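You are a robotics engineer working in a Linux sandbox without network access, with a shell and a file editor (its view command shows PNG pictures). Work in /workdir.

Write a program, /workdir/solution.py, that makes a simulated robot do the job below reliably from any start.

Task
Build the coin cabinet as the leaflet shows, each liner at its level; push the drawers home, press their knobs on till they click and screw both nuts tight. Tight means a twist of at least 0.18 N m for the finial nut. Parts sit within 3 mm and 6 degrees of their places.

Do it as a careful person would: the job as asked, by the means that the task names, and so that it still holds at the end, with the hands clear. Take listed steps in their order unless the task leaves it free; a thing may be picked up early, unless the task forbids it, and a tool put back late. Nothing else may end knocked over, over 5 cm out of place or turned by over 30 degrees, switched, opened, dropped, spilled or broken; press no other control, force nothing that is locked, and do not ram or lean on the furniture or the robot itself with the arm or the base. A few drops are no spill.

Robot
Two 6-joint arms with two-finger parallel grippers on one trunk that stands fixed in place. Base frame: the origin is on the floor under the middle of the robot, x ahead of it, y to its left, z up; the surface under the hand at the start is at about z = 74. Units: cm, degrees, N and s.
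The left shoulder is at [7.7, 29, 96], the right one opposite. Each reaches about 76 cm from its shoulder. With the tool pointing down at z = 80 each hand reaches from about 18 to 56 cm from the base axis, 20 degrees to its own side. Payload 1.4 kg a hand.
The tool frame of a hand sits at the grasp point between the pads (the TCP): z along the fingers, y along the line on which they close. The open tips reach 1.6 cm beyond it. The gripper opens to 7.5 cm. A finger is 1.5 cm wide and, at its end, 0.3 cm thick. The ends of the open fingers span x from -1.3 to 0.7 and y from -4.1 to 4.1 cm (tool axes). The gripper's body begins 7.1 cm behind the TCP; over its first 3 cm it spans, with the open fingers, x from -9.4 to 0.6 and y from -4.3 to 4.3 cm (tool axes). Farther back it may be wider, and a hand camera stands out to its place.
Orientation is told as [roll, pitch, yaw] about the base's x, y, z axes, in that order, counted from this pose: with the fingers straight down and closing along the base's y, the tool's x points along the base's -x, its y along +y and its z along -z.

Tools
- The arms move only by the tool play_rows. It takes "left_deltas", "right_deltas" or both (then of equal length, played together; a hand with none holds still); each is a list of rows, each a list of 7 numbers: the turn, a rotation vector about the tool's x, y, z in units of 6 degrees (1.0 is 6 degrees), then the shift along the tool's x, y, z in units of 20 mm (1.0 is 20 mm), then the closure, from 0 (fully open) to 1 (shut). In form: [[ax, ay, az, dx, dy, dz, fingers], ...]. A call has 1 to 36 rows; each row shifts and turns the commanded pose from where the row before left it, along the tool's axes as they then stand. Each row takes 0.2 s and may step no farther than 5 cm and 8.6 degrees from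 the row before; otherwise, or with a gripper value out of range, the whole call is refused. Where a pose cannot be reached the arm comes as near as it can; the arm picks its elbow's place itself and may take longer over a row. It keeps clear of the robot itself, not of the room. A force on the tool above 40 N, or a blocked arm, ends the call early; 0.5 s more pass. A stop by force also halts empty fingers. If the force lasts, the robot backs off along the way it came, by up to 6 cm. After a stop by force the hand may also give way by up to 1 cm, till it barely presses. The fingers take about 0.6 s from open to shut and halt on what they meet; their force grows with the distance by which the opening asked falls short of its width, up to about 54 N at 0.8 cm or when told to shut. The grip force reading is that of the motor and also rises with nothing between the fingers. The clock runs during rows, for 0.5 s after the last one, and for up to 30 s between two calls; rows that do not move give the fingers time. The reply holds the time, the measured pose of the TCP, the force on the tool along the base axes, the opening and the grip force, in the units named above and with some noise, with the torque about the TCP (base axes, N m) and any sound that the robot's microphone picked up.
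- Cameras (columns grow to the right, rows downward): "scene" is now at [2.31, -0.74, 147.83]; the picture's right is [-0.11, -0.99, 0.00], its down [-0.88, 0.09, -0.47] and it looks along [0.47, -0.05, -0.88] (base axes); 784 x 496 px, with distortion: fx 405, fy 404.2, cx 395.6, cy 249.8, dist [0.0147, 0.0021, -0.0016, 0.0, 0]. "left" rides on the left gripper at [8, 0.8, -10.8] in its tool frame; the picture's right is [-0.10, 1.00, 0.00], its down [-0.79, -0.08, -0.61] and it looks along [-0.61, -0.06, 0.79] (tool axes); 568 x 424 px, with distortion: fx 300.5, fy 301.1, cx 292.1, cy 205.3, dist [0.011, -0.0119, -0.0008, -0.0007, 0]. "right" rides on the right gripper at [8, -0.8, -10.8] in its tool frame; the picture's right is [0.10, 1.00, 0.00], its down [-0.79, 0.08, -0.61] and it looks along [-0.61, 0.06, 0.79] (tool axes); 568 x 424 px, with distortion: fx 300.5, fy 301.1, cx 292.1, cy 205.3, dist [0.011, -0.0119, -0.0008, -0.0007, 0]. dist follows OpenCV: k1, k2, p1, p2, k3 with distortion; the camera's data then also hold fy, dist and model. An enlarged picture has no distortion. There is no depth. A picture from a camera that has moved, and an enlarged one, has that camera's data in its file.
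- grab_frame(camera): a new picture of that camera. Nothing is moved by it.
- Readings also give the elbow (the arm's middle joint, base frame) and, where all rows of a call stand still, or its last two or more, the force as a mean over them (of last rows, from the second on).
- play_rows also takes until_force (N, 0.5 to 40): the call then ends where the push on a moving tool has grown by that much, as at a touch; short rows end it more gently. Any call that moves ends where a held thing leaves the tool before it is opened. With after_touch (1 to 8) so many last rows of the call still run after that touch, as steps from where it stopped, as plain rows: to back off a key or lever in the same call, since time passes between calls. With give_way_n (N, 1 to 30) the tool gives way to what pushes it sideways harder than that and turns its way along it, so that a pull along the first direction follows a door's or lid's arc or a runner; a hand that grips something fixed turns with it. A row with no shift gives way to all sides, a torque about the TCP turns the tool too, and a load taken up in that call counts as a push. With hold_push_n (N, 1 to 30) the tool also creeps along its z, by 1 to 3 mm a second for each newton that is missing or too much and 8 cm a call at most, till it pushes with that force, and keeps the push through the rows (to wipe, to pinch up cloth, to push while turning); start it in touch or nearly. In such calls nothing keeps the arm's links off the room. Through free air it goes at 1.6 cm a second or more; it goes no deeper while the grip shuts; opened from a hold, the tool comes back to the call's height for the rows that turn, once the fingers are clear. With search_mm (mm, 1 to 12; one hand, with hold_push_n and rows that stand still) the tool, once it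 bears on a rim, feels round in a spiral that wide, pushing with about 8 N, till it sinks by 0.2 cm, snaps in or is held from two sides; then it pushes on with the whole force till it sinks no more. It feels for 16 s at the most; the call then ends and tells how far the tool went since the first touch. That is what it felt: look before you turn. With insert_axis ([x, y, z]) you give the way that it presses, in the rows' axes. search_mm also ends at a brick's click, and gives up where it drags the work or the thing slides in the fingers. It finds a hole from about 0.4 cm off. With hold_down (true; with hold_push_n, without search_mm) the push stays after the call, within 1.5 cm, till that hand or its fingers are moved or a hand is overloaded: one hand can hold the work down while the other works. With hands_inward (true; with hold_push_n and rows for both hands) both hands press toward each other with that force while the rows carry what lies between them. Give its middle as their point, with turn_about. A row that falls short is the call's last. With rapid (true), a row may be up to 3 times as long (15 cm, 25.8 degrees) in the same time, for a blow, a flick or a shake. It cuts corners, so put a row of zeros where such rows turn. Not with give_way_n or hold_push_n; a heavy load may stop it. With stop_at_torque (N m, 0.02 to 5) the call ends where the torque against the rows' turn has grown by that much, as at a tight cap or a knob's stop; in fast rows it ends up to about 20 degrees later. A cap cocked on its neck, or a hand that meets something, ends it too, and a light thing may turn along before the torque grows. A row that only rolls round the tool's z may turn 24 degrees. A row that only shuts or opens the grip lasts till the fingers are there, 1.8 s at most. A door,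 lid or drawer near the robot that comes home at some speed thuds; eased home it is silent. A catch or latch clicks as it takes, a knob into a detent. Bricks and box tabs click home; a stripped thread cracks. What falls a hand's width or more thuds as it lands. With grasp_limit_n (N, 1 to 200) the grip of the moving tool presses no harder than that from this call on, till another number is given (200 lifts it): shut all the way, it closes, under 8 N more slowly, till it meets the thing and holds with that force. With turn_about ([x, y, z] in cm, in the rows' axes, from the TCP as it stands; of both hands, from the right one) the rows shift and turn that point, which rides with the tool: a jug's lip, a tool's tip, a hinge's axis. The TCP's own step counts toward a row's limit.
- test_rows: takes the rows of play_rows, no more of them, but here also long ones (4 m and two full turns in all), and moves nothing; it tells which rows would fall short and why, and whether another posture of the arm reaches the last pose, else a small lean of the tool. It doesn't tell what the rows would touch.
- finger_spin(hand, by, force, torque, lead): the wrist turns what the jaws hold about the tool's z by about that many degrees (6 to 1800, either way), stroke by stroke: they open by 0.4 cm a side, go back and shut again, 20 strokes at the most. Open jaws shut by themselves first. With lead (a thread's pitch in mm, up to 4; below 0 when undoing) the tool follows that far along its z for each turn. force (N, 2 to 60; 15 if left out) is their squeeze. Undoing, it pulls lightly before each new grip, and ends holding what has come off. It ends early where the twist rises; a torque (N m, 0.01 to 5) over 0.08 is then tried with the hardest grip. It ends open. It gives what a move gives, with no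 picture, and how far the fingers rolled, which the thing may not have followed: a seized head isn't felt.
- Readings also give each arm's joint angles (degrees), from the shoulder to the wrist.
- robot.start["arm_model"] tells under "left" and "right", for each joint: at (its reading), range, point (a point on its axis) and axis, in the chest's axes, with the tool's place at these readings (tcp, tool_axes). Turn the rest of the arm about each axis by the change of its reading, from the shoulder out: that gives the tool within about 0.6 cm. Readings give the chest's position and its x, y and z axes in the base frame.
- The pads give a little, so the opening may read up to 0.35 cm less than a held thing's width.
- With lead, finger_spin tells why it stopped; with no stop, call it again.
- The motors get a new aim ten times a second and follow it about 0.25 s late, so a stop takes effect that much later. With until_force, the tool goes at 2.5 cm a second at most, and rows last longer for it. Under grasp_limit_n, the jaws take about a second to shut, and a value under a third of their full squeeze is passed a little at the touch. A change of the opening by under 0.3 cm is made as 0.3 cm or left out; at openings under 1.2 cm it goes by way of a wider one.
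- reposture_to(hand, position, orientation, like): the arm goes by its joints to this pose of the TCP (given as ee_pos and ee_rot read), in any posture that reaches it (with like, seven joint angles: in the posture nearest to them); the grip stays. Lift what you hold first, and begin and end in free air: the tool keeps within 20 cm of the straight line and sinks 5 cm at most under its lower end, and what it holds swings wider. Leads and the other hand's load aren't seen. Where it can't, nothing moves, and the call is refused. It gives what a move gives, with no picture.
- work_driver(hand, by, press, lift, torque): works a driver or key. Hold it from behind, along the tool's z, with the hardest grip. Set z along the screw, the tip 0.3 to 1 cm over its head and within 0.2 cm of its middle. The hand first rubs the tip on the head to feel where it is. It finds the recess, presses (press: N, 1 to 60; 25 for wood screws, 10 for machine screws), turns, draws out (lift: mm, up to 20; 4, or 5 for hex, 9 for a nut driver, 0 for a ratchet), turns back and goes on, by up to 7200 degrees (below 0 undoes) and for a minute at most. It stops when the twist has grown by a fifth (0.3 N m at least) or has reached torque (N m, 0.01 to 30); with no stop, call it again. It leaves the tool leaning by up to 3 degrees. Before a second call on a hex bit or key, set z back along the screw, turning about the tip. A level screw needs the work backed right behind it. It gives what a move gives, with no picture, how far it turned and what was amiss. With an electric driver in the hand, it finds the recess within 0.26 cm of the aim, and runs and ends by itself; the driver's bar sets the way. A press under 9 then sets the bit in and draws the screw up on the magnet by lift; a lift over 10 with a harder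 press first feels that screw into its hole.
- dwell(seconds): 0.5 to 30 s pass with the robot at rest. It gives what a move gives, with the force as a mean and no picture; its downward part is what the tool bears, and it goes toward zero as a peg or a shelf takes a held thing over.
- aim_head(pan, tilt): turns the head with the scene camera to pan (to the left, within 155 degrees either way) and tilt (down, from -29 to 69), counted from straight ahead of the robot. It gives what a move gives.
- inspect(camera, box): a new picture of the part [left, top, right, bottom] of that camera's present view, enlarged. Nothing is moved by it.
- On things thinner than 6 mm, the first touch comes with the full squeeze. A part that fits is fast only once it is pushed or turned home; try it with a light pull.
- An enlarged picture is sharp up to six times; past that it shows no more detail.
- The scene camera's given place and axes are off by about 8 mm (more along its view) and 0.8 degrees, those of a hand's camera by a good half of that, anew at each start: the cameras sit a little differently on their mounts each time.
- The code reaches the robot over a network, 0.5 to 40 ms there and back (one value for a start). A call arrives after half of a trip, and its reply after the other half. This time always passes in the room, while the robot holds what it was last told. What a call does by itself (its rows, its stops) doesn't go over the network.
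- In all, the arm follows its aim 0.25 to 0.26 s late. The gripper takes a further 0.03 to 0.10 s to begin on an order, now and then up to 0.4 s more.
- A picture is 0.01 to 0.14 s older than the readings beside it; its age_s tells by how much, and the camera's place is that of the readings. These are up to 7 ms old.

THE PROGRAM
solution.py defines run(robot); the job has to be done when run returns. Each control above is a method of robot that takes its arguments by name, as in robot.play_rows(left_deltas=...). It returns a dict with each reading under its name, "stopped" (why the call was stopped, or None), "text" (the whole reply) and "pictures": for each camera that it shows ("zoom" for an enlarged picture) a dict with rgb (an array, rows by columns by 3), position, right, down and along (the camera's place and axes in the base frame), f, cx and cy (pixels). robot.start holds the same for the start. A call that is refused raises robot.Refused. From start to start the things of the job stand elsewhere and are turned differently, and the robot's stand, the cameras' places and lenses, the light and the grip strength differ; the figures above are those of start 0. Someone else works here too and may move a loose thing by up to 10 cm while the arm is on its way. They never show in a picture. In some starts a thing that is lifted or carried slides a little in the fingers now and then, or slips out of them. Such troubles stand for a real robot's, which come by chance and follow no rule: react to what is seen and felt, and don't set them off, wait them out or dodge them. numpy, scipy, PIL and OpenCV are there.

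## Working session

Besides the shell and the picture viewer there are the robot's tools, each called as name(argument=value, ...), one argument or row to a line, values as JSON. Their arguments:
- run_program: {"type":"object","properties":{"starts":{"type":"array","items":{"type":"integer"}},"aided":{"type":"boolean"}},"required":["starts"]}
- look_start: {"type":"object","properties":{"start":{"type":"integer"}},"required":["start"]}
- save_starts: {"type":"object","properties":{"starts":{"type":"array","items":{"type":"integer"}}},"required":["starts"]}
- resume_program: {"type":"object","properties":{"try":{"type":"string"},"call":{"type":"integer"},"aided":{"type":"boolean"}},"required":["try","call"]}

Start 0 reads:
t: 0.0
left_ee_pos: [31.16, 11.91, 96.27]
left_ee_rot: [-0.4, 0.0, -0.2]
left_wrist_force: [-1.3, -1.4, -0.9]
left_torque: [0.04, 0.02, -0.02]
left_opening: 7.5
left_grasp_force: 0.1
left_joint angles: [31.3, 16.3, 0.0, 89.8, 73.7, 89.6, 31.1]
left_elbow: [13.98, 25.09, 121.32]
right_ee_pos: [27.2, -45.13, 101.06]
right_ee_rot: [-0.5, 0.0, -0.2]
right_wrist_force: [0.3, -1.2, 0.2]
right_torque: [0.04, 0.01, 0.04]
right_opening: 7.5
right_grasp_force: 0.1
right_joint angles: [-30.4, 5.6, 0.0, 91.8, 82.4, 90.4, -30.1]
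right_elbow: [9.99, -32.29, 122.29]
chest position: [0.01, -0.01, 95.99]
chest axes: [[1.0, 0.0004, 0.0], [-0.0004, 1.0, 0.0], [0.0, 0.0, 1.0]]
head pan, tilt: [-6.1, 61.8]
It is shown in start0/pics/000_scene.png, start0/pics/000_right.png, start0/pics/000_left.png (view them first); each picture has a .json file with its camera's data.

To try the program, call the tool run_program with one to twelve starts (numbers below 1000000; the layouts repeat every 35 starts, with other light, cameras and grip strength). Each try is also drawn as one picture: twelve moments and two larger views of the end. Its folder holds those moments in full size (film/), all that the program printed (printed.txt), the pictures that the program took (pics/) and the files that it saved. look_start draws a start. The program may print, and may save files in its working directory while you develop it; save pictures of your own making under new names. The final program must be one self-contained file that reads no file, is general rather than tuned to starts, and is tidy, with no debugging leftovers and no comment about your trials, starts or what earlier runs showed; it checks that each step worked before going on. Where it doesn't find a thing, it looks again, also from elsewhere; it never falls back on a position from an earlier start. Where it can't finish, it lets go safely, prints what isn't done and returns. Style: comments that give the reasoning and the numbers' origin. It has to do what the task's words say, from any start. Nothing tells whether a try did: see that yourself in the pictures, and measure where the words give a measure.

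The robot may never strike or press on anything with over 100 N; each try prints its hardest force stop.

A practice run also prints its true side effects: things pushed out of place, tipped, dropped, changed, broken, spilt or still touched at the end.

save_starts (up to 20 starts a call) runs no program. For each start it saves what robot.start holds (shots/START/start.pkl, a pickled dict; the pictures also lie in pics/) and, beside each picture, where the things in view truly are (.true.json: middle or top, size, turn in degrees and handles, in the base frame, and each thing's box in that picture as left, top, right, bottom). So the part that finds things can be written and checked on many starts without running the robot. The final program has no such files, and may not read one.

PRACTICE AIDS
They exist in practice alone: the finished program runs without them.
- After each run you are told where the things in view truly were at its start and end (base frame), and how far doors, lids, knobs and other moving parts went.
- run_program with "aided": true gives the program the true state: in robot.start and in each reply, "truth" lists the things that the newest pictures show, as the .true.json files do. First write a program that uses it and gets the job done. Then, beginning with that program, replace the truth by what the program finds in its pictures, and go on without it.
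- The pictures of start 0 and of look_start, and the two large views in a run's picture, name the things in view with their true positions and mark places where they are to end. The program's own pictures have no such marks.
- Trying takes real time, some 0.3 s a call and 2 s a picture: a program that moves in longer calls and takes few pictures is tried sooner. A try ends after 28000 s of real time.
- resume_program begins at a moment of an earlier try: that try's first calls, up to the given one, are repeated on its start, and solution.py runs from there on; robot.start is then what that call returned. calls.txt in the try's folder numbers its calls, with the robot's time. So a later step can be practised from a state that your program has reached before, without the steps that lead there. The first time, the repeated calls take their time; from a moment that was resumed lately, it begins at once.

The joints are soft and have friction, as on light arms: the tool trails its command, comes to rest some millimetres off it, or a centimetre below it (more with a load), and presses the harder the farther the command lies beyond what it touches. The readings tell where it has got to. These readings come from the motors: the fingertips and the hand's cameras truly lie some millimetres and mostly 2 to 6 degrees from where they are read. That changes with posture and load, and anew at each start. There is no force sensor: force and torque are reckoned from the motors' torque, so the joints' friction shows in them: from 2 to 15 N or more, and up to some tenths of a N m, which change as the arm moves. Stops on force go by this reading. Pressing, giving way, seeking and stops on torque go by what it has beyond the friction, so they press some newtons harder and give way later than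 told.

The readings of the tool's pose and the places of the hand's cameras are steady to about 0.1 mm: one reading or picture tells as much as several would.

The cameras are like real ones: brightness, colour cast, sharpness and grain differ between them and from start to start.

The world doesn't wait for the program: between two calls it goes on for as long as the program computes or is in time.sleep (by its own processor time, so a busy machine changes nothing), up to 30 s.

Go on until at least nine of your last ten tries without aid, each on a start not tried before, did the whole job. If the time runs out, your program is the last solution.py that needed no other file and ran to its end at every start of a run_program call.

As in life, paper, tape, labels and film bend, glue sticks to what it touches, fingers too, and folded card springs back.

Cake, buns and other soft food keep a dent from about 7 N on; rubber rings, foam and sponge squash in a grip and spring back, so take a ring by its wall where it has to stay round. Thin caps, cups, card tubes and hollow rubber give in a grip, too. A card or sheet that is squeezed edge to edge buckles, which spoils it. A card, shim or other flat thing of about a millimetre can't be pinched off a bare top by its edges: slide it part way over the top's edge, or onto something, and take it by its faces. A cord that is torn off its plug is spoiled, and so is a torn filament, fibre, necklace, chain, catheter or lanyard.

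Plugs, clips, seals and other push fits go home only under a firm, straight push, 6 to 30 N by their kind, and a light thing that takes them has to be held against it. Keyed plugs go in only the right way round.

```bash
cd /workdir; ls -laR . | head -50; cat start0/pics/*.json; nproc; free -g; python3 -c "import sys,numpy,scipy,cv2,PIL;print(sys.version,numpy.__version__,scipy.__version__,cv2.__version__,PIL.__version__)"; pip list 2>/dev/null
```

```text
.:
total 16
drwxr-xr-x  4 agent agent 4096 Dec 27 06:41 .
drwxr-xr-x 22 root  root  4096 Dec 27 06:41 ..
drwxr-xr-x  2 agent agent 4096 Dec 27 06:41 pics
drwxr-xr-x  3 agent agent 4096 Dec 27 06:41 start0

./pics:
total 8
drwxr-xr-x 2 agent agent 4096 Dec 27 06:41 .
drwxr-xr-x 4 agent agent 4096 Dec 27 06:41 ..

./start0:
total 12
drwxr-xr-x 3 agent agent 4096 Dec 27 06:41 .
drwxr-xr-x 4 agent agent 4096 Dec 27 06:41 ..
drwxr-xr-x 2 agent agent 4096 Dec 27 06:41 pics

./start0/pics:
total 1196
drwxr-xr-x 2 agent agent   4096 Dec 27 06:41 .
drwxr-xr-x 3 agent agent   4096 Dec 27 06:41 ..
-rw-r--r-- 1 agent agent    276 Jan  1  1970 000_left.json
-rw-r--r-- 1 agent agent 312442 Jan  1  1970 000_left.png
-rw-r--r-- 1 agent agent    276 Jan  1  1970 000_right.json
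-rw-r--r-- 1 agent agent 279377 Jan  1  1970 000_right.png
-rw-r--r-- 1 agent agent    269 Jan  1  1970 000_scene.json
-rw-r--r-- 1 agent agent 605760 Jan  1  1970 000_scene.png
{"position": [23.3, 12.81, 107.05], "right": [0.1015, 0.9948, -0.0077], "down": [0.7862, -0.0755, 0.6134], "along": [0.6095, -0.0683, -0.7898], "f": 300.5, "cx": 292.1, "cy": 205.3, "fy": 301.1, "dist": [0.011, -0.0119, -0.0008, -0.0007, 0], "model": "radial", "age_s": 0.043}{"position": [19.19, -45.78, 111.92], "right": [-0.0931, 0.9956, -0.009], "down": [0.7868, 0.0791, 0.6121], "along": [0.6102, 0.0498, -0.7907], "f": 300.5, "cx": 292.1, "cy": 205.3, "fy": 301.1, "dist": [0.011, -0.0119, -0.0008, -0.0007, 0], "model": "radial", "age_s": 0.017}{"position": [2.31, -0.74, 147.83], "right": [-0.1059, -0.9944, 0.0], "down": [-0.8763, 0.0933, -0.4727], "along": [0.47, -0.0501, -0.8812], "f": 405.0, "cx": 395.6, "cy": 249.8, "fy": 404.2, "dist": [0.0147, 0.0021, -0.0016, 0.0, 0], "model": "radial", "age_s": 0.025}2
               total        used        free      shared  buff/cache   available
Mem:               3           0           3           0           0           3
Swap:              0           0           0
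3.13.15 (main, Aug  5 2026, 12:25:43) [GCC 15.3.0] 2.3.5 1.16.1 4.12.0 12.3.0
```

View /workdir/start0/pics/000_scene.png

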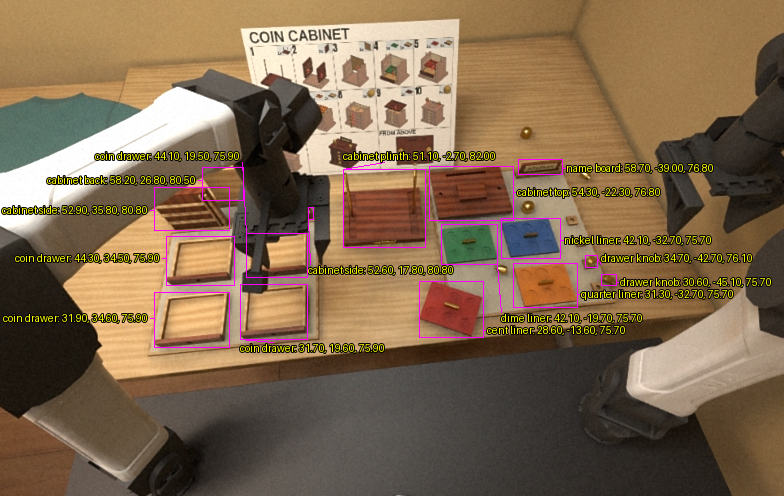

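View /workdir/start0/pics/000_right.png

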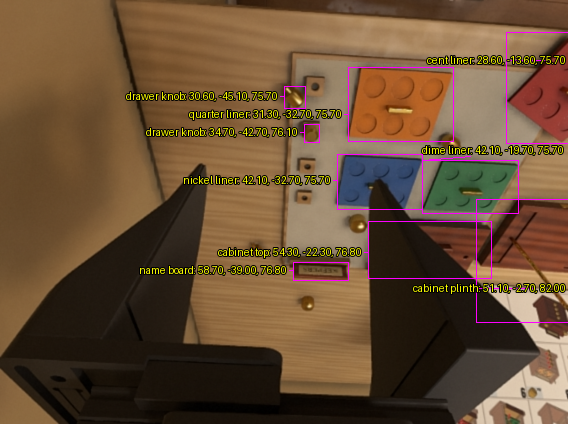

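View /workdir/start0/pics/000_left.png

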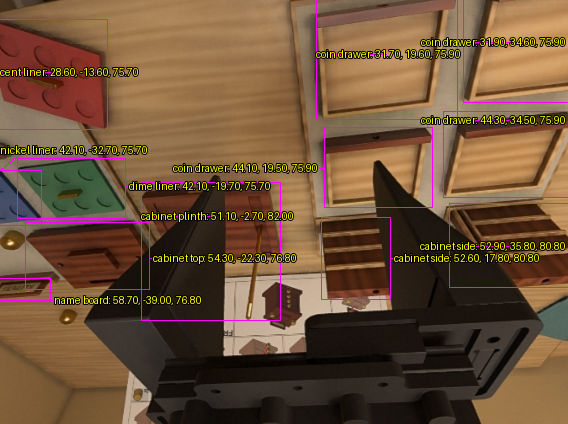

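save_starts(
  starts=[0,1,2,3,4,5,6,7,8,9,10,11,12,13,14,15,16,17,18,19],
)

```text
shots/0: start.pkl, pics/000_scene.true.json, pics/000_right.true.json, pics/000_left.true.json
shots/1: start.pkl, pics/000_scene.true.json, pics/000_right.true.json, pics/000_left.true.json
shots/2: start.pkl, pics/000_scene.true.json, pics/000_right.true.json, pics/000_left.true.json
shots/3: start.pkl, pics/000_scene.true.json, pics/000_right.true.json, pics/000_left.true.json
shots/4: start.pkl, pics/000_scene.true.json, pics/000_right.true.json, pics/000_left.true.json
shots/5: start.pkl, pics/000_scene.true.json, pics/000_right.true.json, pics/000_left.true.json
shots/6: start.pkl, pics/000_scene.true.json, pics/000_right.true.json, pics/000_left.true.json
shots/7: start.pkl, pics/000_scene.true.json, pics/000_right.true.json, pics/000_left.true.json
shots/8: start.pkl, pics/000_scene.true.json, pics/000_right.true.json, pics/000_left.true.json
shots/9: start.pkl, pics/000_scene.true.json, pics/000_right.true.json, pics/000_left.true.json
shots/10: start.pkl, pics/000_scene.true.json, pics/000_right.true.json, pics/000_left.true.json
shots/11: start.pkl, pics/000_scene.true.json, pics/000_right.true.json, pics/000_left.true.json
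shots/12: start.pkl, pics/000_scene.true.json, pics/000_right.true.json, pics/000_left.true.json
shots/13: start.pkl, pics/000_scene.true.json, pics/000_right.true.json, pics/000_left.true.json
shots/14: start.pkl, pics/000_scene.true.json, pics/000_right.true.json, pics/000_left.true.json
shots/15: start.pkl, pics/000_scene.true.json, pics/000_right.true.json, pics/000_left.true.json
shots/16: start.pkl, pics/000_scene.true.json, pics/000_right.true.json, pics/000_left.true.json
shots/17: start.pkl, pics/000_scene.true.json, pics/000_right.true.json, pics/000_left.true.json
shots/18: start.pkl, pics/000_scene.true.json, pics/000_right.true.json, pics/000_left.true.json
shots/19: start.pkl, pics/000_scene.true.json, pics/000_right.true.json, pics/000_left.true.json
```

look_start(
  start=1,
)

```text
t: 0.0
left_ee_pos: [30.42, 13.65, 96.29]
left_ee_rot: [-0.3, 0.1, -0.3]
left_wrist_force: [-0.1, -0.1, -0.3]
left_torque: [0.01, 0.03, 0.0]
left_opening: 7.51
left_grasp_force: 0.1
left_joint angles: [29.4, 13.0, 0.0, 94.0, 72.9, 89.7, 29.2]
left_elbow: [12.91, 26.1, 121.71]
right_ee_pos: [25.87, -46.36, 96.23]
right_ee_rot: [-0.4, 0.2, -0.3]
right_wrist_force: [-0.1, -0.4, 0.2]
right_torque: [0.0, 0.03, -0.03]
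right_opening: 7.51
right_grasp_force: 0.0
right_joint angles: [-33.8, 4.6, 0.0, 103.9, 71.5, 90.4, -33.5]
right_elbow: [9.4, -32.29, 122.31]
chest position: [-0.01, 0.0, 96.0]
chest axes: [[1.0, 0.0, 0.0], [0.0, 1.0, 0.0], [0.0, 0.0, 1.0]]
head pan, tilt: [0.9, 56.9]
pictures: runs/002_start1/pics/000_scene.png, runs/002_start1/pics/000_right.png, runs/002_start1/pics/000_left.png
```

```bash
cd /workdir; cat shots/0/pics/000_scene.true.json; echo; python3 -c "
import pickle
d=pickle.load(open('shots/0/start.pkl','rb'))
for k,v in d.items():
    if k!='pictures': print(k,':',v)
print({k:(v if k!='rgb' else v.shape) for k,v in d['pictures']['left'].items()})
"; ls shots/0/pics
```

```text
{"time_s": 0.0, "things": [{"name": "cabinet plinth", "centre": [51.1, -2.7, 82.0], "size": [17.0, 13.2, 15.9], "yaw": -92.0, "tilt": 0, "foot_top_z": [74.0, 89.9], "box": [343, 169, 425, 247]}, {"name": "cabinet side", "centre": [52.9, 35.8, 80.8], "size": [1.9, 11.0, 12.0], "yaw": 179.0, "tilt": 0, "foot_top_z": [74.8, 86.8], "box": [154, 187, 229, 230]}, {"name": "cabinet side", "centre": [52.6, 17.8, 80.8], "size": [1.9, 11.0, 12.0], "yaw": 179.0, "tilt": 180, "foot_top_z": [74.8, 86.8], "box": [308, 207, 313, 219]}, {"name": "cabinet back", "centre": [58.2, 26.8, 80.5], "size": [11.5, 0.5, 11.5], "yaw": -91.0, "tilt": 0, "foot_top_z": [74.8, 86.3], "box": [202, 167, 243, 200]}, {"name": "coin drawer", "centre": [31.9, 34.6, 75.9], "size": [11.5, 2.3, 9.6], "yaw": -91.0, "tilt": 90, "foot_top_z": [74.8, 77.1], "box": [154, 292, 229, 347]}, {"name": "dime liner", "centre": [42.1, -19.7, 75.7], "size": [10.2, 8.1, 1.8], "yaw": -90.0, "tilt": 0, "foot_top_z": [74.8, 76.6], "box": [441, 224, 497, 264]}, {"name": "coin drawer", "centre": [31.7, 19.6, 75.9], "size": [11.5, 2.3, 9.6], "yaw":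 -91.0, "tilt": 90, "foot_top_z": [74.8, 77.1], "box": [240, 284, 307, 339]}, {"name": "cent liner", "centre": [28.6, -13.6, 75.7], "size": [10.2, 8.1, 1.8], "yaw": -116.0, "tilt": 0, "foot_top_z": [74.8, 76.6], "box": [419, 281, 483, 337]}, {"name": "coin drawer", "centre": [44.3, 34.5, 75.9], "size": [11.5, 2.3, 9.6], "yaw": -91.0, "tilt": 90, "foot_top_z": [74.8, 77.1], "box": [166, 236, 234, 285]}, {"name": "nickel liner", "centre": [42.1, -32.7, 75.7], "size": [10.2, 8.1, 1.8], "yaw": -90.0, "tilt": 0, "foot_top_z": [74.8, 76.6], "box": [501, 218, 560, 258]}, {"name": "coin drawer", "centre": [44.1, 19.5, 75.9], "size": [11.5, 2.3, 9.6], "yaw": -91.0, "tilt": 90, "foot_top_z": [74.8, 77.1], "box": [246, 233, 307, 277]}, {"name": "quarter liner", "centre": [31.3, -32.7, 75.7], "size": [10.2, 8.1, 1.8], "yaw": -90.0, "tilt": 0, "foot_top_z": [74.8, 76.6], "box": [513, 263, 577, 307]}, {"name": "cabinet top", "centre": [54.3, -22.3, 76.8], "size": [16.0, 12.2, 2.4], "yaw": -90.0, "tilt": 0, "foot_top_z": [75.6, 78.0], "box": [429, 166, 513, 220]}, {"name": "name board", "centre": [58.7, -39.0, 76.8], "size": [9.0, 0.6, 4.0], "yaw": -90.0, "tilt": 0, "foot_top_z": [74.8, 78.8], "box": [518, 159, 562, 174]}, {"name": "drawer knob", "centre": [30.6, -45.1, 75.7], "size": [1.8, 1.8, 2.5], "yaw": -134.0, "tilt": 90, "foot_top_z": [74.8, 76.6], "box": [601, 274, 616, 285]}, {"name": "drawer knob", "centre": [34.7, -42.7, 76.1], "size": [1.8, 1.8, 2.5], "yaw": -90.0, "tilt": 0, "foot_top_z": [74.8, 77.3], "box": [585, 255, 597, 267]}]}
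stopped : None
text : t: 0.0
left_ee_pos: [31.16, 11.91, 96.27]
left_ee_rot: [-0.4, 0.0, -0.2]
left_wrist_force: [-1.3, -1.4, -0.9]
left_torque: [0.04, 0.02, -0.02]
left_opening: 7.5
left_grasp_force: 0.1
left_joint angles: [31.3, 16.3, 0.0, 89.8, 73.7, 89.6, 31.1]
left_elbow: [13.98, 25.09, 121.32]
right_ee_pos: [27.2, -45.13, 101.06]
right_ee_rot: [-0.5, 0.0, -0.2]
right_wrist_force: [0.3, -1.2, 0.2]
right_torque: [0.04, 0.01, 0.04]
right_opening: 7.5
right_grasp_force: 0.1
right_joint angles: [-30.4, 5.6, 0.0, 91.8, 82.4, 90.4, -30.1]
right_elbow: [9.99, -32.29, 122.29]
chest position: [0.01, -0.01, 95.99]
chest axes: [[1.0, 0.0004, 0.0], [-0.0004, 1.0, 0.0], [0.0, 0.0, 1.0]]
head pan, tilt: [-6.1, 61.8]
t : 0.0
left_ee_pos : [31.16, 11.91, 96.27]
left_ee_rot : [-0.4, 0.0, -0.2]
left_wrist_force : [-1.3, -1.4, -0.9]
left_torque : [0.04, 0.02, -0.02]
left_opening : 7.5
left_grasp_force : 0.1
left_joint angles : [31.3, 16.3, 0.0, 89.8, 73.7, 89.6, 31.1]
left_elbow : [13.98, 25.09, 121.32]
right_ee_pos : [27.2, -45.13, 101.06]
right_ee_rot : [-0.5, 0.0, -0.2]
right_wrist_force : [0.3, -1.2, 0.2]
right_torque : [0.04, 0.01, 0.04]
right_opening : 7.5
right_grasp_force : 0.1
right_joint angles : [-30.4, 5.6, 0.0, 91.8, 82.4, 90.4, -30.1]
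right_elbow : [9.99, -32.29, 122.29]
chest position : [0.01, -0.01, 95.99]
chest axes : [[1.0, 0.0004, 0.0], [-0.0004, 1.0, 0.0], [0.0, 0.0, 1.0]]
head pan, tilt : [-6.1, 61.8]
arm_model : {'left': {'at': [31.32, 16.28, 0.0, 89.83, 73.7, 89.62, 31.09], 'range': [[-148.0, 173.0], [-88.0, 118.0], [0.0, 0.0], [2.0, 175.0], [-88.0, 88.0], [2.0, 178.0], [-118.0, 118.0]], 'point': [[6.0, 30.0, -4.09], [7.71, 28.96, 0.0], [7.71, 28.96, 0.0], [14.03, 25.11, 25.34], [35.56, 12.01, 24.31], [38.96, 9.95, 16.92], [35.58, 11.97, 13.38]], 'axis': [[0.0, 0.0, -1.0], [0.5198, 0.8543, 0.0], [0.0, 0.0, 0.0], [0.5198, 0.8543, 0.0], [0.5198, 0.8543, 0.0], [0.8543, -0.5198, 0.0034], [0.0005, 0.0073, 1.0]], 'slides': [False, False, False, False, False, False, False], 'tcp': [31.17, 11.89, 0.28], 'tool_axes': [[-1.0, 0.0041, 0.0005], [0.0041, 1.0, -0.0074], [-0.0005, -0.0073, -1.0]]}, 'right': {'at': [-30.4, 5.62, 0.0, 91.76, 82.39, 90.45, -30.14], 'range': [[-148.0, 173.0], [-88.0, 118.0], [0.0, 0.0], [2.0, 175.0], [-88.0, 88.0], [2.0, 178.0], [-118.0, 118.0]], 'point': [[6.0, -30.0, -4.09], [7.73, -31.01, 0.0], [7.73, -31.01, 0.0], [9.95, -32.32, 26.27], [31.58, -45.0, 29.08], [35.01, -47.02, 21.69], [31.6, -45.05, 18.15]], 'axis': [[0.0, 0.0, 1.0], [0.5061, 0.8625, 0.0], [0.0, 0.0, 0.0], [0.5061, 0.8625, 0.0], [0.5061, 0.8625, 0.0], [-0.8625, 0.5061, -0.0041], [-0.0004, -0.0088, -1.0]], 'slides': [False, False, False, False, False, False, False], 'tcp': [27.19, -45.15, 5.05], 'tool_axes': [[-1.0, 0.0046, 0.0003], [0.0046, 1.0, -0.0088], [-0.0004, -0.0088, -1.0]]}}
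{'position': array([ 23.3 ,  12.81, 107.05]), 'right': array([ 0.1015,  0.9948, -0.0077]), 'down': array([ 0.7862, -0.0755,  0.6134]), 'along': array([ 0.6095, -0.0683, -0.7898]), 'f': 300.5, 'cx': 292.1, 'cy': 205.3, 'fy': 301.1, 'dist': array([ 0.011 , -0.0119, -0.0008, -0.0007,  0.    ]), 'model': 'radial', 'age_s': 0.043, 'rgb': (424, 568, 3)}
000_left.json
000_left.png
000_left.true.json
000_right.json
000_right.png
000_right.true.json
000_scene.json
000_scene.png
000_scene.true.json
```

View /workdir/runs/002_start1/pics/000_scene.png

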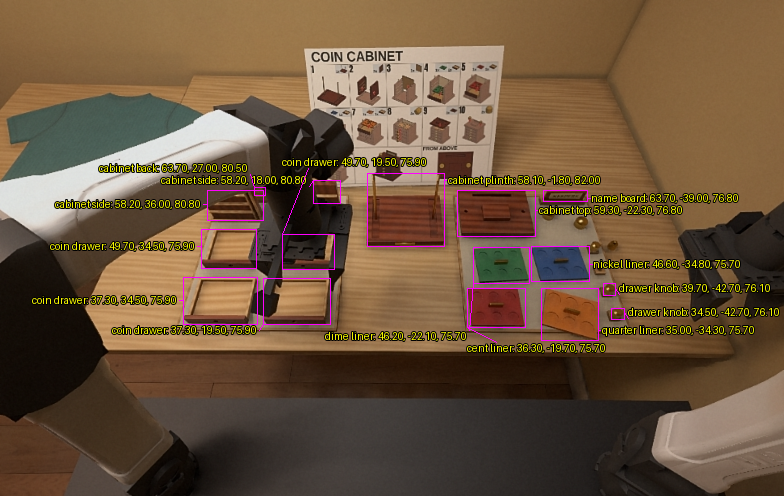

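save_starts(
  starts=[20,21,22,23,24,25,26,27,28,29,30,31,32,33,34],
)

```text
shots/20: start.pkl, pics/000_scene.true.json, pics/000_right.true.json, pics/000_left.true.json
shots/21: start.pkl, pics/000_scene.true.json, pics/000_right.true.json, pics/000_left.true.json
shots/22: start.pkl, pics/000_scene.true.json, pics/000_right.true.json, pics/000_left.true.json
shots/23: start.pkl, pics/000_scene.true.json, pics/000_right.true.json, pics/000_left.true.json
shots/24: start.pkl, pics/000_scene.true.json, pics/000_right.true.json, pics/000_left.true.json
shots/25: start.pkl, pics/000_scene.true.json, pics/000_right.true.json, pics/000_left.true.json
shots/26: start.pkl, pics/000_scene.true.json, pics/000_right.true.json, pics/000_left.true.json
shots/27: start.pkl, pics/000_scene.true.json, pics/000_right.true.json, pics/000_left.true.json
shots/28: start.pkl, pics/000_scene.true.json, pics/000_right.true.json, pics/000_left.true.json
shots/29: start.pkl, pics/000_scene.true.json, pics/000_right.true.json, pics/000_left.true.json
shots/30: start.pkl, pics/000_scene.true.json, pics/000_right.true.json, pics/000_left.true.json
shots/31: start.pkl, pics/000_scene.true.json, pics/000_right.true.json, pics/000_left.true.json
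shots/32: start.pkl, pics/000_scene.true.json, pics/000_right.true.json, pics/000_left.true.json
shots/33: start.pkl, pics/000_scene.true.json, pics/000_right.true.json, pics/000_left.true.json
shots/34: start.pkl, pics/000_scene.true.json, pics/000_right.true.json, pics/000_left.true.json
```

```bash
cd /workdir; mkdir -p v; cat > mont.py <<'E'
import pickle,cv2,numpy as np,sys
for g in range(0,35,6):
    ims=[]
    for s in range(g,g+6):
        s=min(s,34)
        d=pickle.load(open(f'shots/{s}/start.pkl','rb'))
        im=cv2.cvtColor(d['pictures']['scene']['rgb'],cv2.COLOR_RGB2BGR).copy()
        cv2.putText(im,str(s),(10,30),0,1,(0,255,255),2)
        ims.append(im[:420])
    M=np.vstack([np.hstack(ims[i:i+2]) for i in range(0,6,2)])
    cv2.imwrite(f'v/m{g}.png',M)
E
python3 mont.py
python3 - <<'E'
import json,glob
for s in range(35):
    seen={}
    for c in ['scene','left','right']:
        for t in json.load(open(f'/workdir/shots/{s}/pics/000_{c}.true.json'))['things']:
            seen[(t['name'],tuple(t['centre']))]=t
    if s<4:
        print('---',s)
        for k,t in sorted(seen.items()): print(t['name'],t['centre'],t['size'],t['yaw'],t['tilt'],t['foot_top_z'],{a:b for a,b in t.items() if a not in('name','centre','size','yaw','tilt','foot_top_z','box')})
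    else:
        p=[t for t in seen.values() if t['name']=='cabinet plinth']
        print(s,[(t['centre'],t['yaw'],t['size']) for t in p],sorted(set(t['name'] for t in seen.values()))if s<6 else len(seen))
E
```

```text
--- 0
cabinet back [58.2, 26.8, 80.5] [11.5, 0.5, 11.5] -91.0 0 [74.8, 86.3] {}
cabinet plinth [51.1, -2.7, 82.0] [17.0, 13.2, 15.9] -92.0 0 [74.0, 89.9] {}
cabinet side [52.6, 17.8, 80.8] [1.9, 11.0, 12.0] 179.0 180 [74.8, 86.8] {}
cabinet side [52.9, 35.8, 80.8] [1.9, 11.0, 12.0] 179.0 0 [74.8, 86.8] {}
cabinet top [54.3, -22.3, 76.8] [16.0, 12.2, 2.4] -90.0 0 [75.6, 78.0] {}
cent liner [28.6, -13.6, 75.7] [10.2, 8.1, 1.8] -116.0 0 [74.8, 76.6] {}
coin drawer [31.7, 19.6, 75.9] [11.5, 2.3, 9.6] -91.0 90 [74.8, 77.1] {}
coin drawer [31.9, 34.6, 75.9] [11.5, 2.3, 9.6] -91.0 90 [74.8, 77.1] {}
coin drawer [44.1, 19.5, 75.9] [11.5, 2.3, 9.6] -91.0 90 [74.8, 77.1] {}
coin drawer [44.3, 34.5, 75.9] [11.5, 2.3, 9.6] -91.0 90 [74.8, 77.1] {}
dime liner [42.1, -19.7, 75.7] [10.2, 8.1, 1.8] -90.0 0 [74.8, 76.6] {}
drawer knob [30.6, -45.1, 75.7] [1.8, 1.8, 2.5] -134.0 90 [74.8, 76.6] {}
drawer knob [34.7, -42.7, 76.1] [1.8, 1.8, 2.5] -90.0 0 [74.8, 77.3] {}
name board [58.7, -39.0, 76.8] [9.0, 0.6, 4.0] -90.0 0 [74.8, 78.8] {}
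nickel liner [42.1, -32.7, 75.7] [10.2, 8.1, 1.8] -90.0 0 [74.8, 76.6] {}
quarter liner [31.3, -32.7, 75.7] [10.2, 8.1, 1.8] -90.0 0 [74.8, 76.6] {}
--- 1
cabinet back [63.7, 27.0, 80.5] [11.5, 0.5, 11.5] -90.0 0 [74.8, 86.3] {}
cabinet plinth [58.1, -1.8, 82.0] [17.0, 13.2, 15.9] -89.0 0 [74.0, 89.9] {}
cabinet side [58.2, 18.0, 80.8] [1.9, 11.0, 12.0] -180.0 180 [74.8, 86.8] {}
cabinet side [58.2, 36.0, 80.8] [1.9, 11.0, 12.0] 180.0 0 [74.8, 86.8] {}
cabinet top [59.3, -22.3, 76.8] [16.0, 12.2, 2.4] -90.0 0 [75.6, 78.0] {}
cent liner [36.3, -19.7, 75.7] [10.2, 8.1, 1.8] -90.0 0 [74.8, 76.6] {}
coin drawer [37.3, 19.5, 75.9] [11.5, 2.3, 9.6] -90.0 90 [74.8, 77.1] {}
coin drawer [37.3, 34.5, 75.9] [11.5, 2.3, 9.6] -90.0 90 [74.8, 77.1] {}
coin drawer [49.7, 19.5, 75.9] [11.5, 2.3, 9.6] -90.0 90 [74.8, 77.1] {}
coin drawer [49.7, 34.5, 75.9] [11.5, 2.3, 9.6] -90.0 90 [74.8, 77.1] {}
dime liner [46.2, -22.1, 75.7] [10.2, 8.1, 1.8] 94.0 0 [74.8, 76.6] {}
drawer knob [34.5, -42.7, 76.1] [1.8, 1.8, 2.5] -90.0 0 [74.8, 77.3] {}
drawer knob [39.7, -42.7, 76.1] [1.8, 1.8, 2.5] -90.0 0 [74.8, 77.3] {}
name board [63.7, -39.0, 76.8] [9.0, 0.6, 4.0] -90.0 0 [74.8, 78.8] {}
nickel liner [46.6, -34.8, 75.7] [10.2, 8.1, 1.8] 93.0 0 [74.8, 76.6] {}
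quarter liner [35.0, -34.3, 75.7] [10.2, 8.1, 1.8] -107.0 0 [74.8, 76.6] {}
--- 2
cabinet back [48.7, 42.0, 80.5] [11.5, 0.5, 11.5] -90.0 0 [74.8, 86.3] {}
cabinet plinth [39.9, 14.0, 82.0] [17.0, 13.2, 15.9] -93.0 0 [74.0, 89.9] {}
cabinet side [43.2, 33.0, 80.8] [1.9, 11.0, 12.0] -180.0 180 [74.8, 86.8] {}
cabinet side [43.2, 51.0, 80.8] [1.9, 11.0, 12.0] 180.0 0 [74.8, 86.8] {}
cabinet top [44.3, -7.3, 76.8] [16.0, 12.2, 2.4] -90.0 0 [75.6, 78.0] {}
cent liner [21.0, -3.6, 75.7] [10.2, 8.1, 1.8] 6.0 0 [74.8, 76.6] {}
coin drawer [22.3, 34.5, 75.9] [11.5, 2.3, 9.6] -90.0 90 [74.8, 77.1] {}
coin drawer [22.3, 49.5, 75.9] [11.5, 2.3, 9.6] -90.0 90 [74.8, 77.1] {}
coin drawer [34.7, 34.5, 75.9] [11.5, 2.3, 9.6] -90.0 90 [74.8, 77.1] {}
coin drawer [34.7, 49.5, 75.9] [11.5, 2.3, 9.6] -90.0 90 [74.8, 77.1] {}
dime liner [32.1, -4.7, 75.7] [10.2, 8.1, 1.8] -90.0 0 [74.8, 76.6] {}
drawer knob [19.5, -27.7, 76.1] [1.8, 1.8, 2.5] -90.0 0 [74.8, 77.3] {}
drawer knob [33.6, -26.1, 75.8] [1.8, 1.8, 2.5] 126.0 96 [74.8, 76.8] {}
name board [48.7, -24.0, 76.8] [9.0, 0.6, 4.0] -90.0 0 [74.8, 78.8] {}
nickel liner [32.1, -17.7, 75.7] [10.2, 8.1, 1.8] -90.0 0 [74.8, 76.6] {}
quarter liner [21.3, -17.7, 75.7] [10.2, 8.1, 1.8] -90.0 0 [74.8, 76.6] {}
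--- 3
cabinet back [58.7, 27.0, 80.5] [11.5, 0.5, 11.5] -90.0 0 [74.8, 86.3] {}
cabinet plinth [52.6, -1.6, 82.0] [17.0, 13.2, 15.9] -84.0 0 [74.0, 89.9] {}
cabinet side [53.2, 18.0, 80.8] [1.9, 11.0, 12.0] -180.0 180 [74.8, 86.8] {}
cabinet side [53.2, 36.0, 80.8] [1.9, 11.0, 12.0] 180.0 0 [74.8, 86.8] {}
cabinet top [54.3, -22.3, 76.8] [16.0, 12.2, 2.4] -90.0 0 [75.6, 78.0] {}
cent liner [28.0, -14.9, 75.7] [10.2, 8.1, 1.8] -6.0 0 [74.8, 76.6] {}
coin drawer [32.3, 19.5, 75.9] [11.5, 2.3, 9.6] -90.0 90 [74.8, 77.1] {}
coin drawer [32.3, 34.5, 75.9] [11.5, 2.3, 9.6] -90.0 90 [74.8, 77.1] {}
coin drawer [44.7, 19.5, 75.9] [11.5, 2.3, 9.6] -90.0 90 [74.8, 77.1] {}
coin drawer [44.7, 34.5, 75.9] [11.5, 2.3, 9.6] -90.0 90 [74.8, 77.1] {}
dime liner [42.1, -19.7, 75.7] [10.2, 8.1, 1.8] -90.0 0 [74.8, 76.6] {}
drawer knob [29.5, -42.7, 76.1] [1.8, 1.8, 2.5] -90.0 0 [74.8, 77.3] {}
drawer knob [35.7, -40.3, 75.7] [1.8, 1.8, 2.5] 171.0 90 [74.8, 76.6] {}
name board [58.7, -39.0, 76.8] [9.0, 0.6, 4.0] -90.0 0 [74.8, 78.8] {}
nickel liner [42.1, -32.7, 75.7] [10.2, 8.1, 1.8] -90.0 0 [74.8, 76.6] {}
quarter liner [31.3, -32.7, 75.7] [10.2, 8.1, 1.8] -90.0 0 [74.8, 76.6] {}
4 [([49.1, 15.3, 82.0], -89.0, [17.0, 13.2, 15.9])] ['cabinet back', 'cabinet plinth', 'cabinet side', 'cabinet top', 'cent liner', 'coin drawer', 'dime liner', 'drawer knob', 'name board', 'nickel liner', 'quarter liner']
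5 [([52.7, -3.8, 82.0], -88.0, [17.0, 13.2, 15.9])] ['cabinet back', 'cabinet plinth', 'cabinet side', 'cabinet top', 'cent liner', 'coin drawer', 'dime liner', 'drawer knob', 'name board', 'nickel liner', 'quarter liner']
6 [([51.8, 9.2, 82.0], -95.0, [17.0, 13.2, 15.9])] 16
7 [([49.8, 3.0, 82.0], -77.0, [17.0, 13.2, 15.9])] 16
8 [([52.9, 3.7, 82.0], -81.0, [17.0, 13.2, 15.9])] 16
9 [([49.4, 4.3, 82.0], 92.0, [17.0, 13.2, 15.9])] 16
10 [([49.1, 7.7, 82.0], 169.0, [17.0, 13.2, 15.9])] 16
11 [([46.1, 9.8, 82.0], -89.0, [17.0, 13.2, 15.9])] 16
12 [([55.8, -1.0, 82.0], 72.0, [17.0, 13.2, 15.9])] 16
13 [([50.5, 8.3, 82.0], 17.0, [17.0, 13.2, 15.9])] 16
14 [([43.9, 4.6, 82.0], -96.0, [17.0, 13.2, 15.9])] 16
15 [([50.7, -6.6, 82.0], 79.0, [17.0, 13.2, 15.9])] 16
16 [([56.6, 14.0, 82.0], -99.0, [17.0, 13.2, 15.9])] 16
17 [([46.3, -3.0, 82.0], -93.0, [17.0, 13.2, 15.9])] 16
18 [([51.2, 11.6, 82.0], -173.0, [17.0, 13.2, 15.9])] 16
19 [([46.3, 15.1, 82.0], -99.0, [17.0, 13.2, 15.9])] 16
20 [([43.2, 3.9, 82.0], -89.0, [17.0, 13.2, 15.9])] 16
21 [([54.8, -7.0, 82.0], -86.0, [17.0, 13.2, 15.9])] 16
22 [([47.2, -1.9, 82.0], -97.0, [17.0, 13.2, 15.9])] 16
23 [([55.2, 9.1, 82.0], -102.0, [17.0, 13.2, 15.9])] 16
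24 [([45.0, 14.5, 82.0], -21.0, [17.0, 13.2, 15.9])] 16
25 [([55.4, 9.0, 82.0], -105.0, [17.0, 13.2, 15.9])] 16
26 [([50.5, -7.2, 82.0], -11.0, [17.0, 13.2, 15.9])] 16
27 [([43.6, 9.3, 82.0], -113.0, [17.0, 13.2, 15.9])] 16
28 [([49.0, 0.0, 82.0], 22.0, [17.0, 13.2, 15.9])] 16
29 [([58.3, 10.4, 82.0], -95.0, [17.0, 13.2, 15.9])] 16
30 [([49.8, 15.6, 82.0], -94.0, [17.0, 13.2, 15.9])] 16
31 [([49.1, 8.5, 82.0], 176.0, [17.0, 13.2, 15.9])] 16
32 [([45.6, 4.1, 82.0], -75.0, [17.0, 13.2, 15.9])] 16
33 [([54.2, -4.9, 82.0], -156.0, [17.0, 13.2, 15.9])] 16
34 [([54.2, 8.4, 82.0], -103.0, [17.0, 13.2, 15.9])] 16
```

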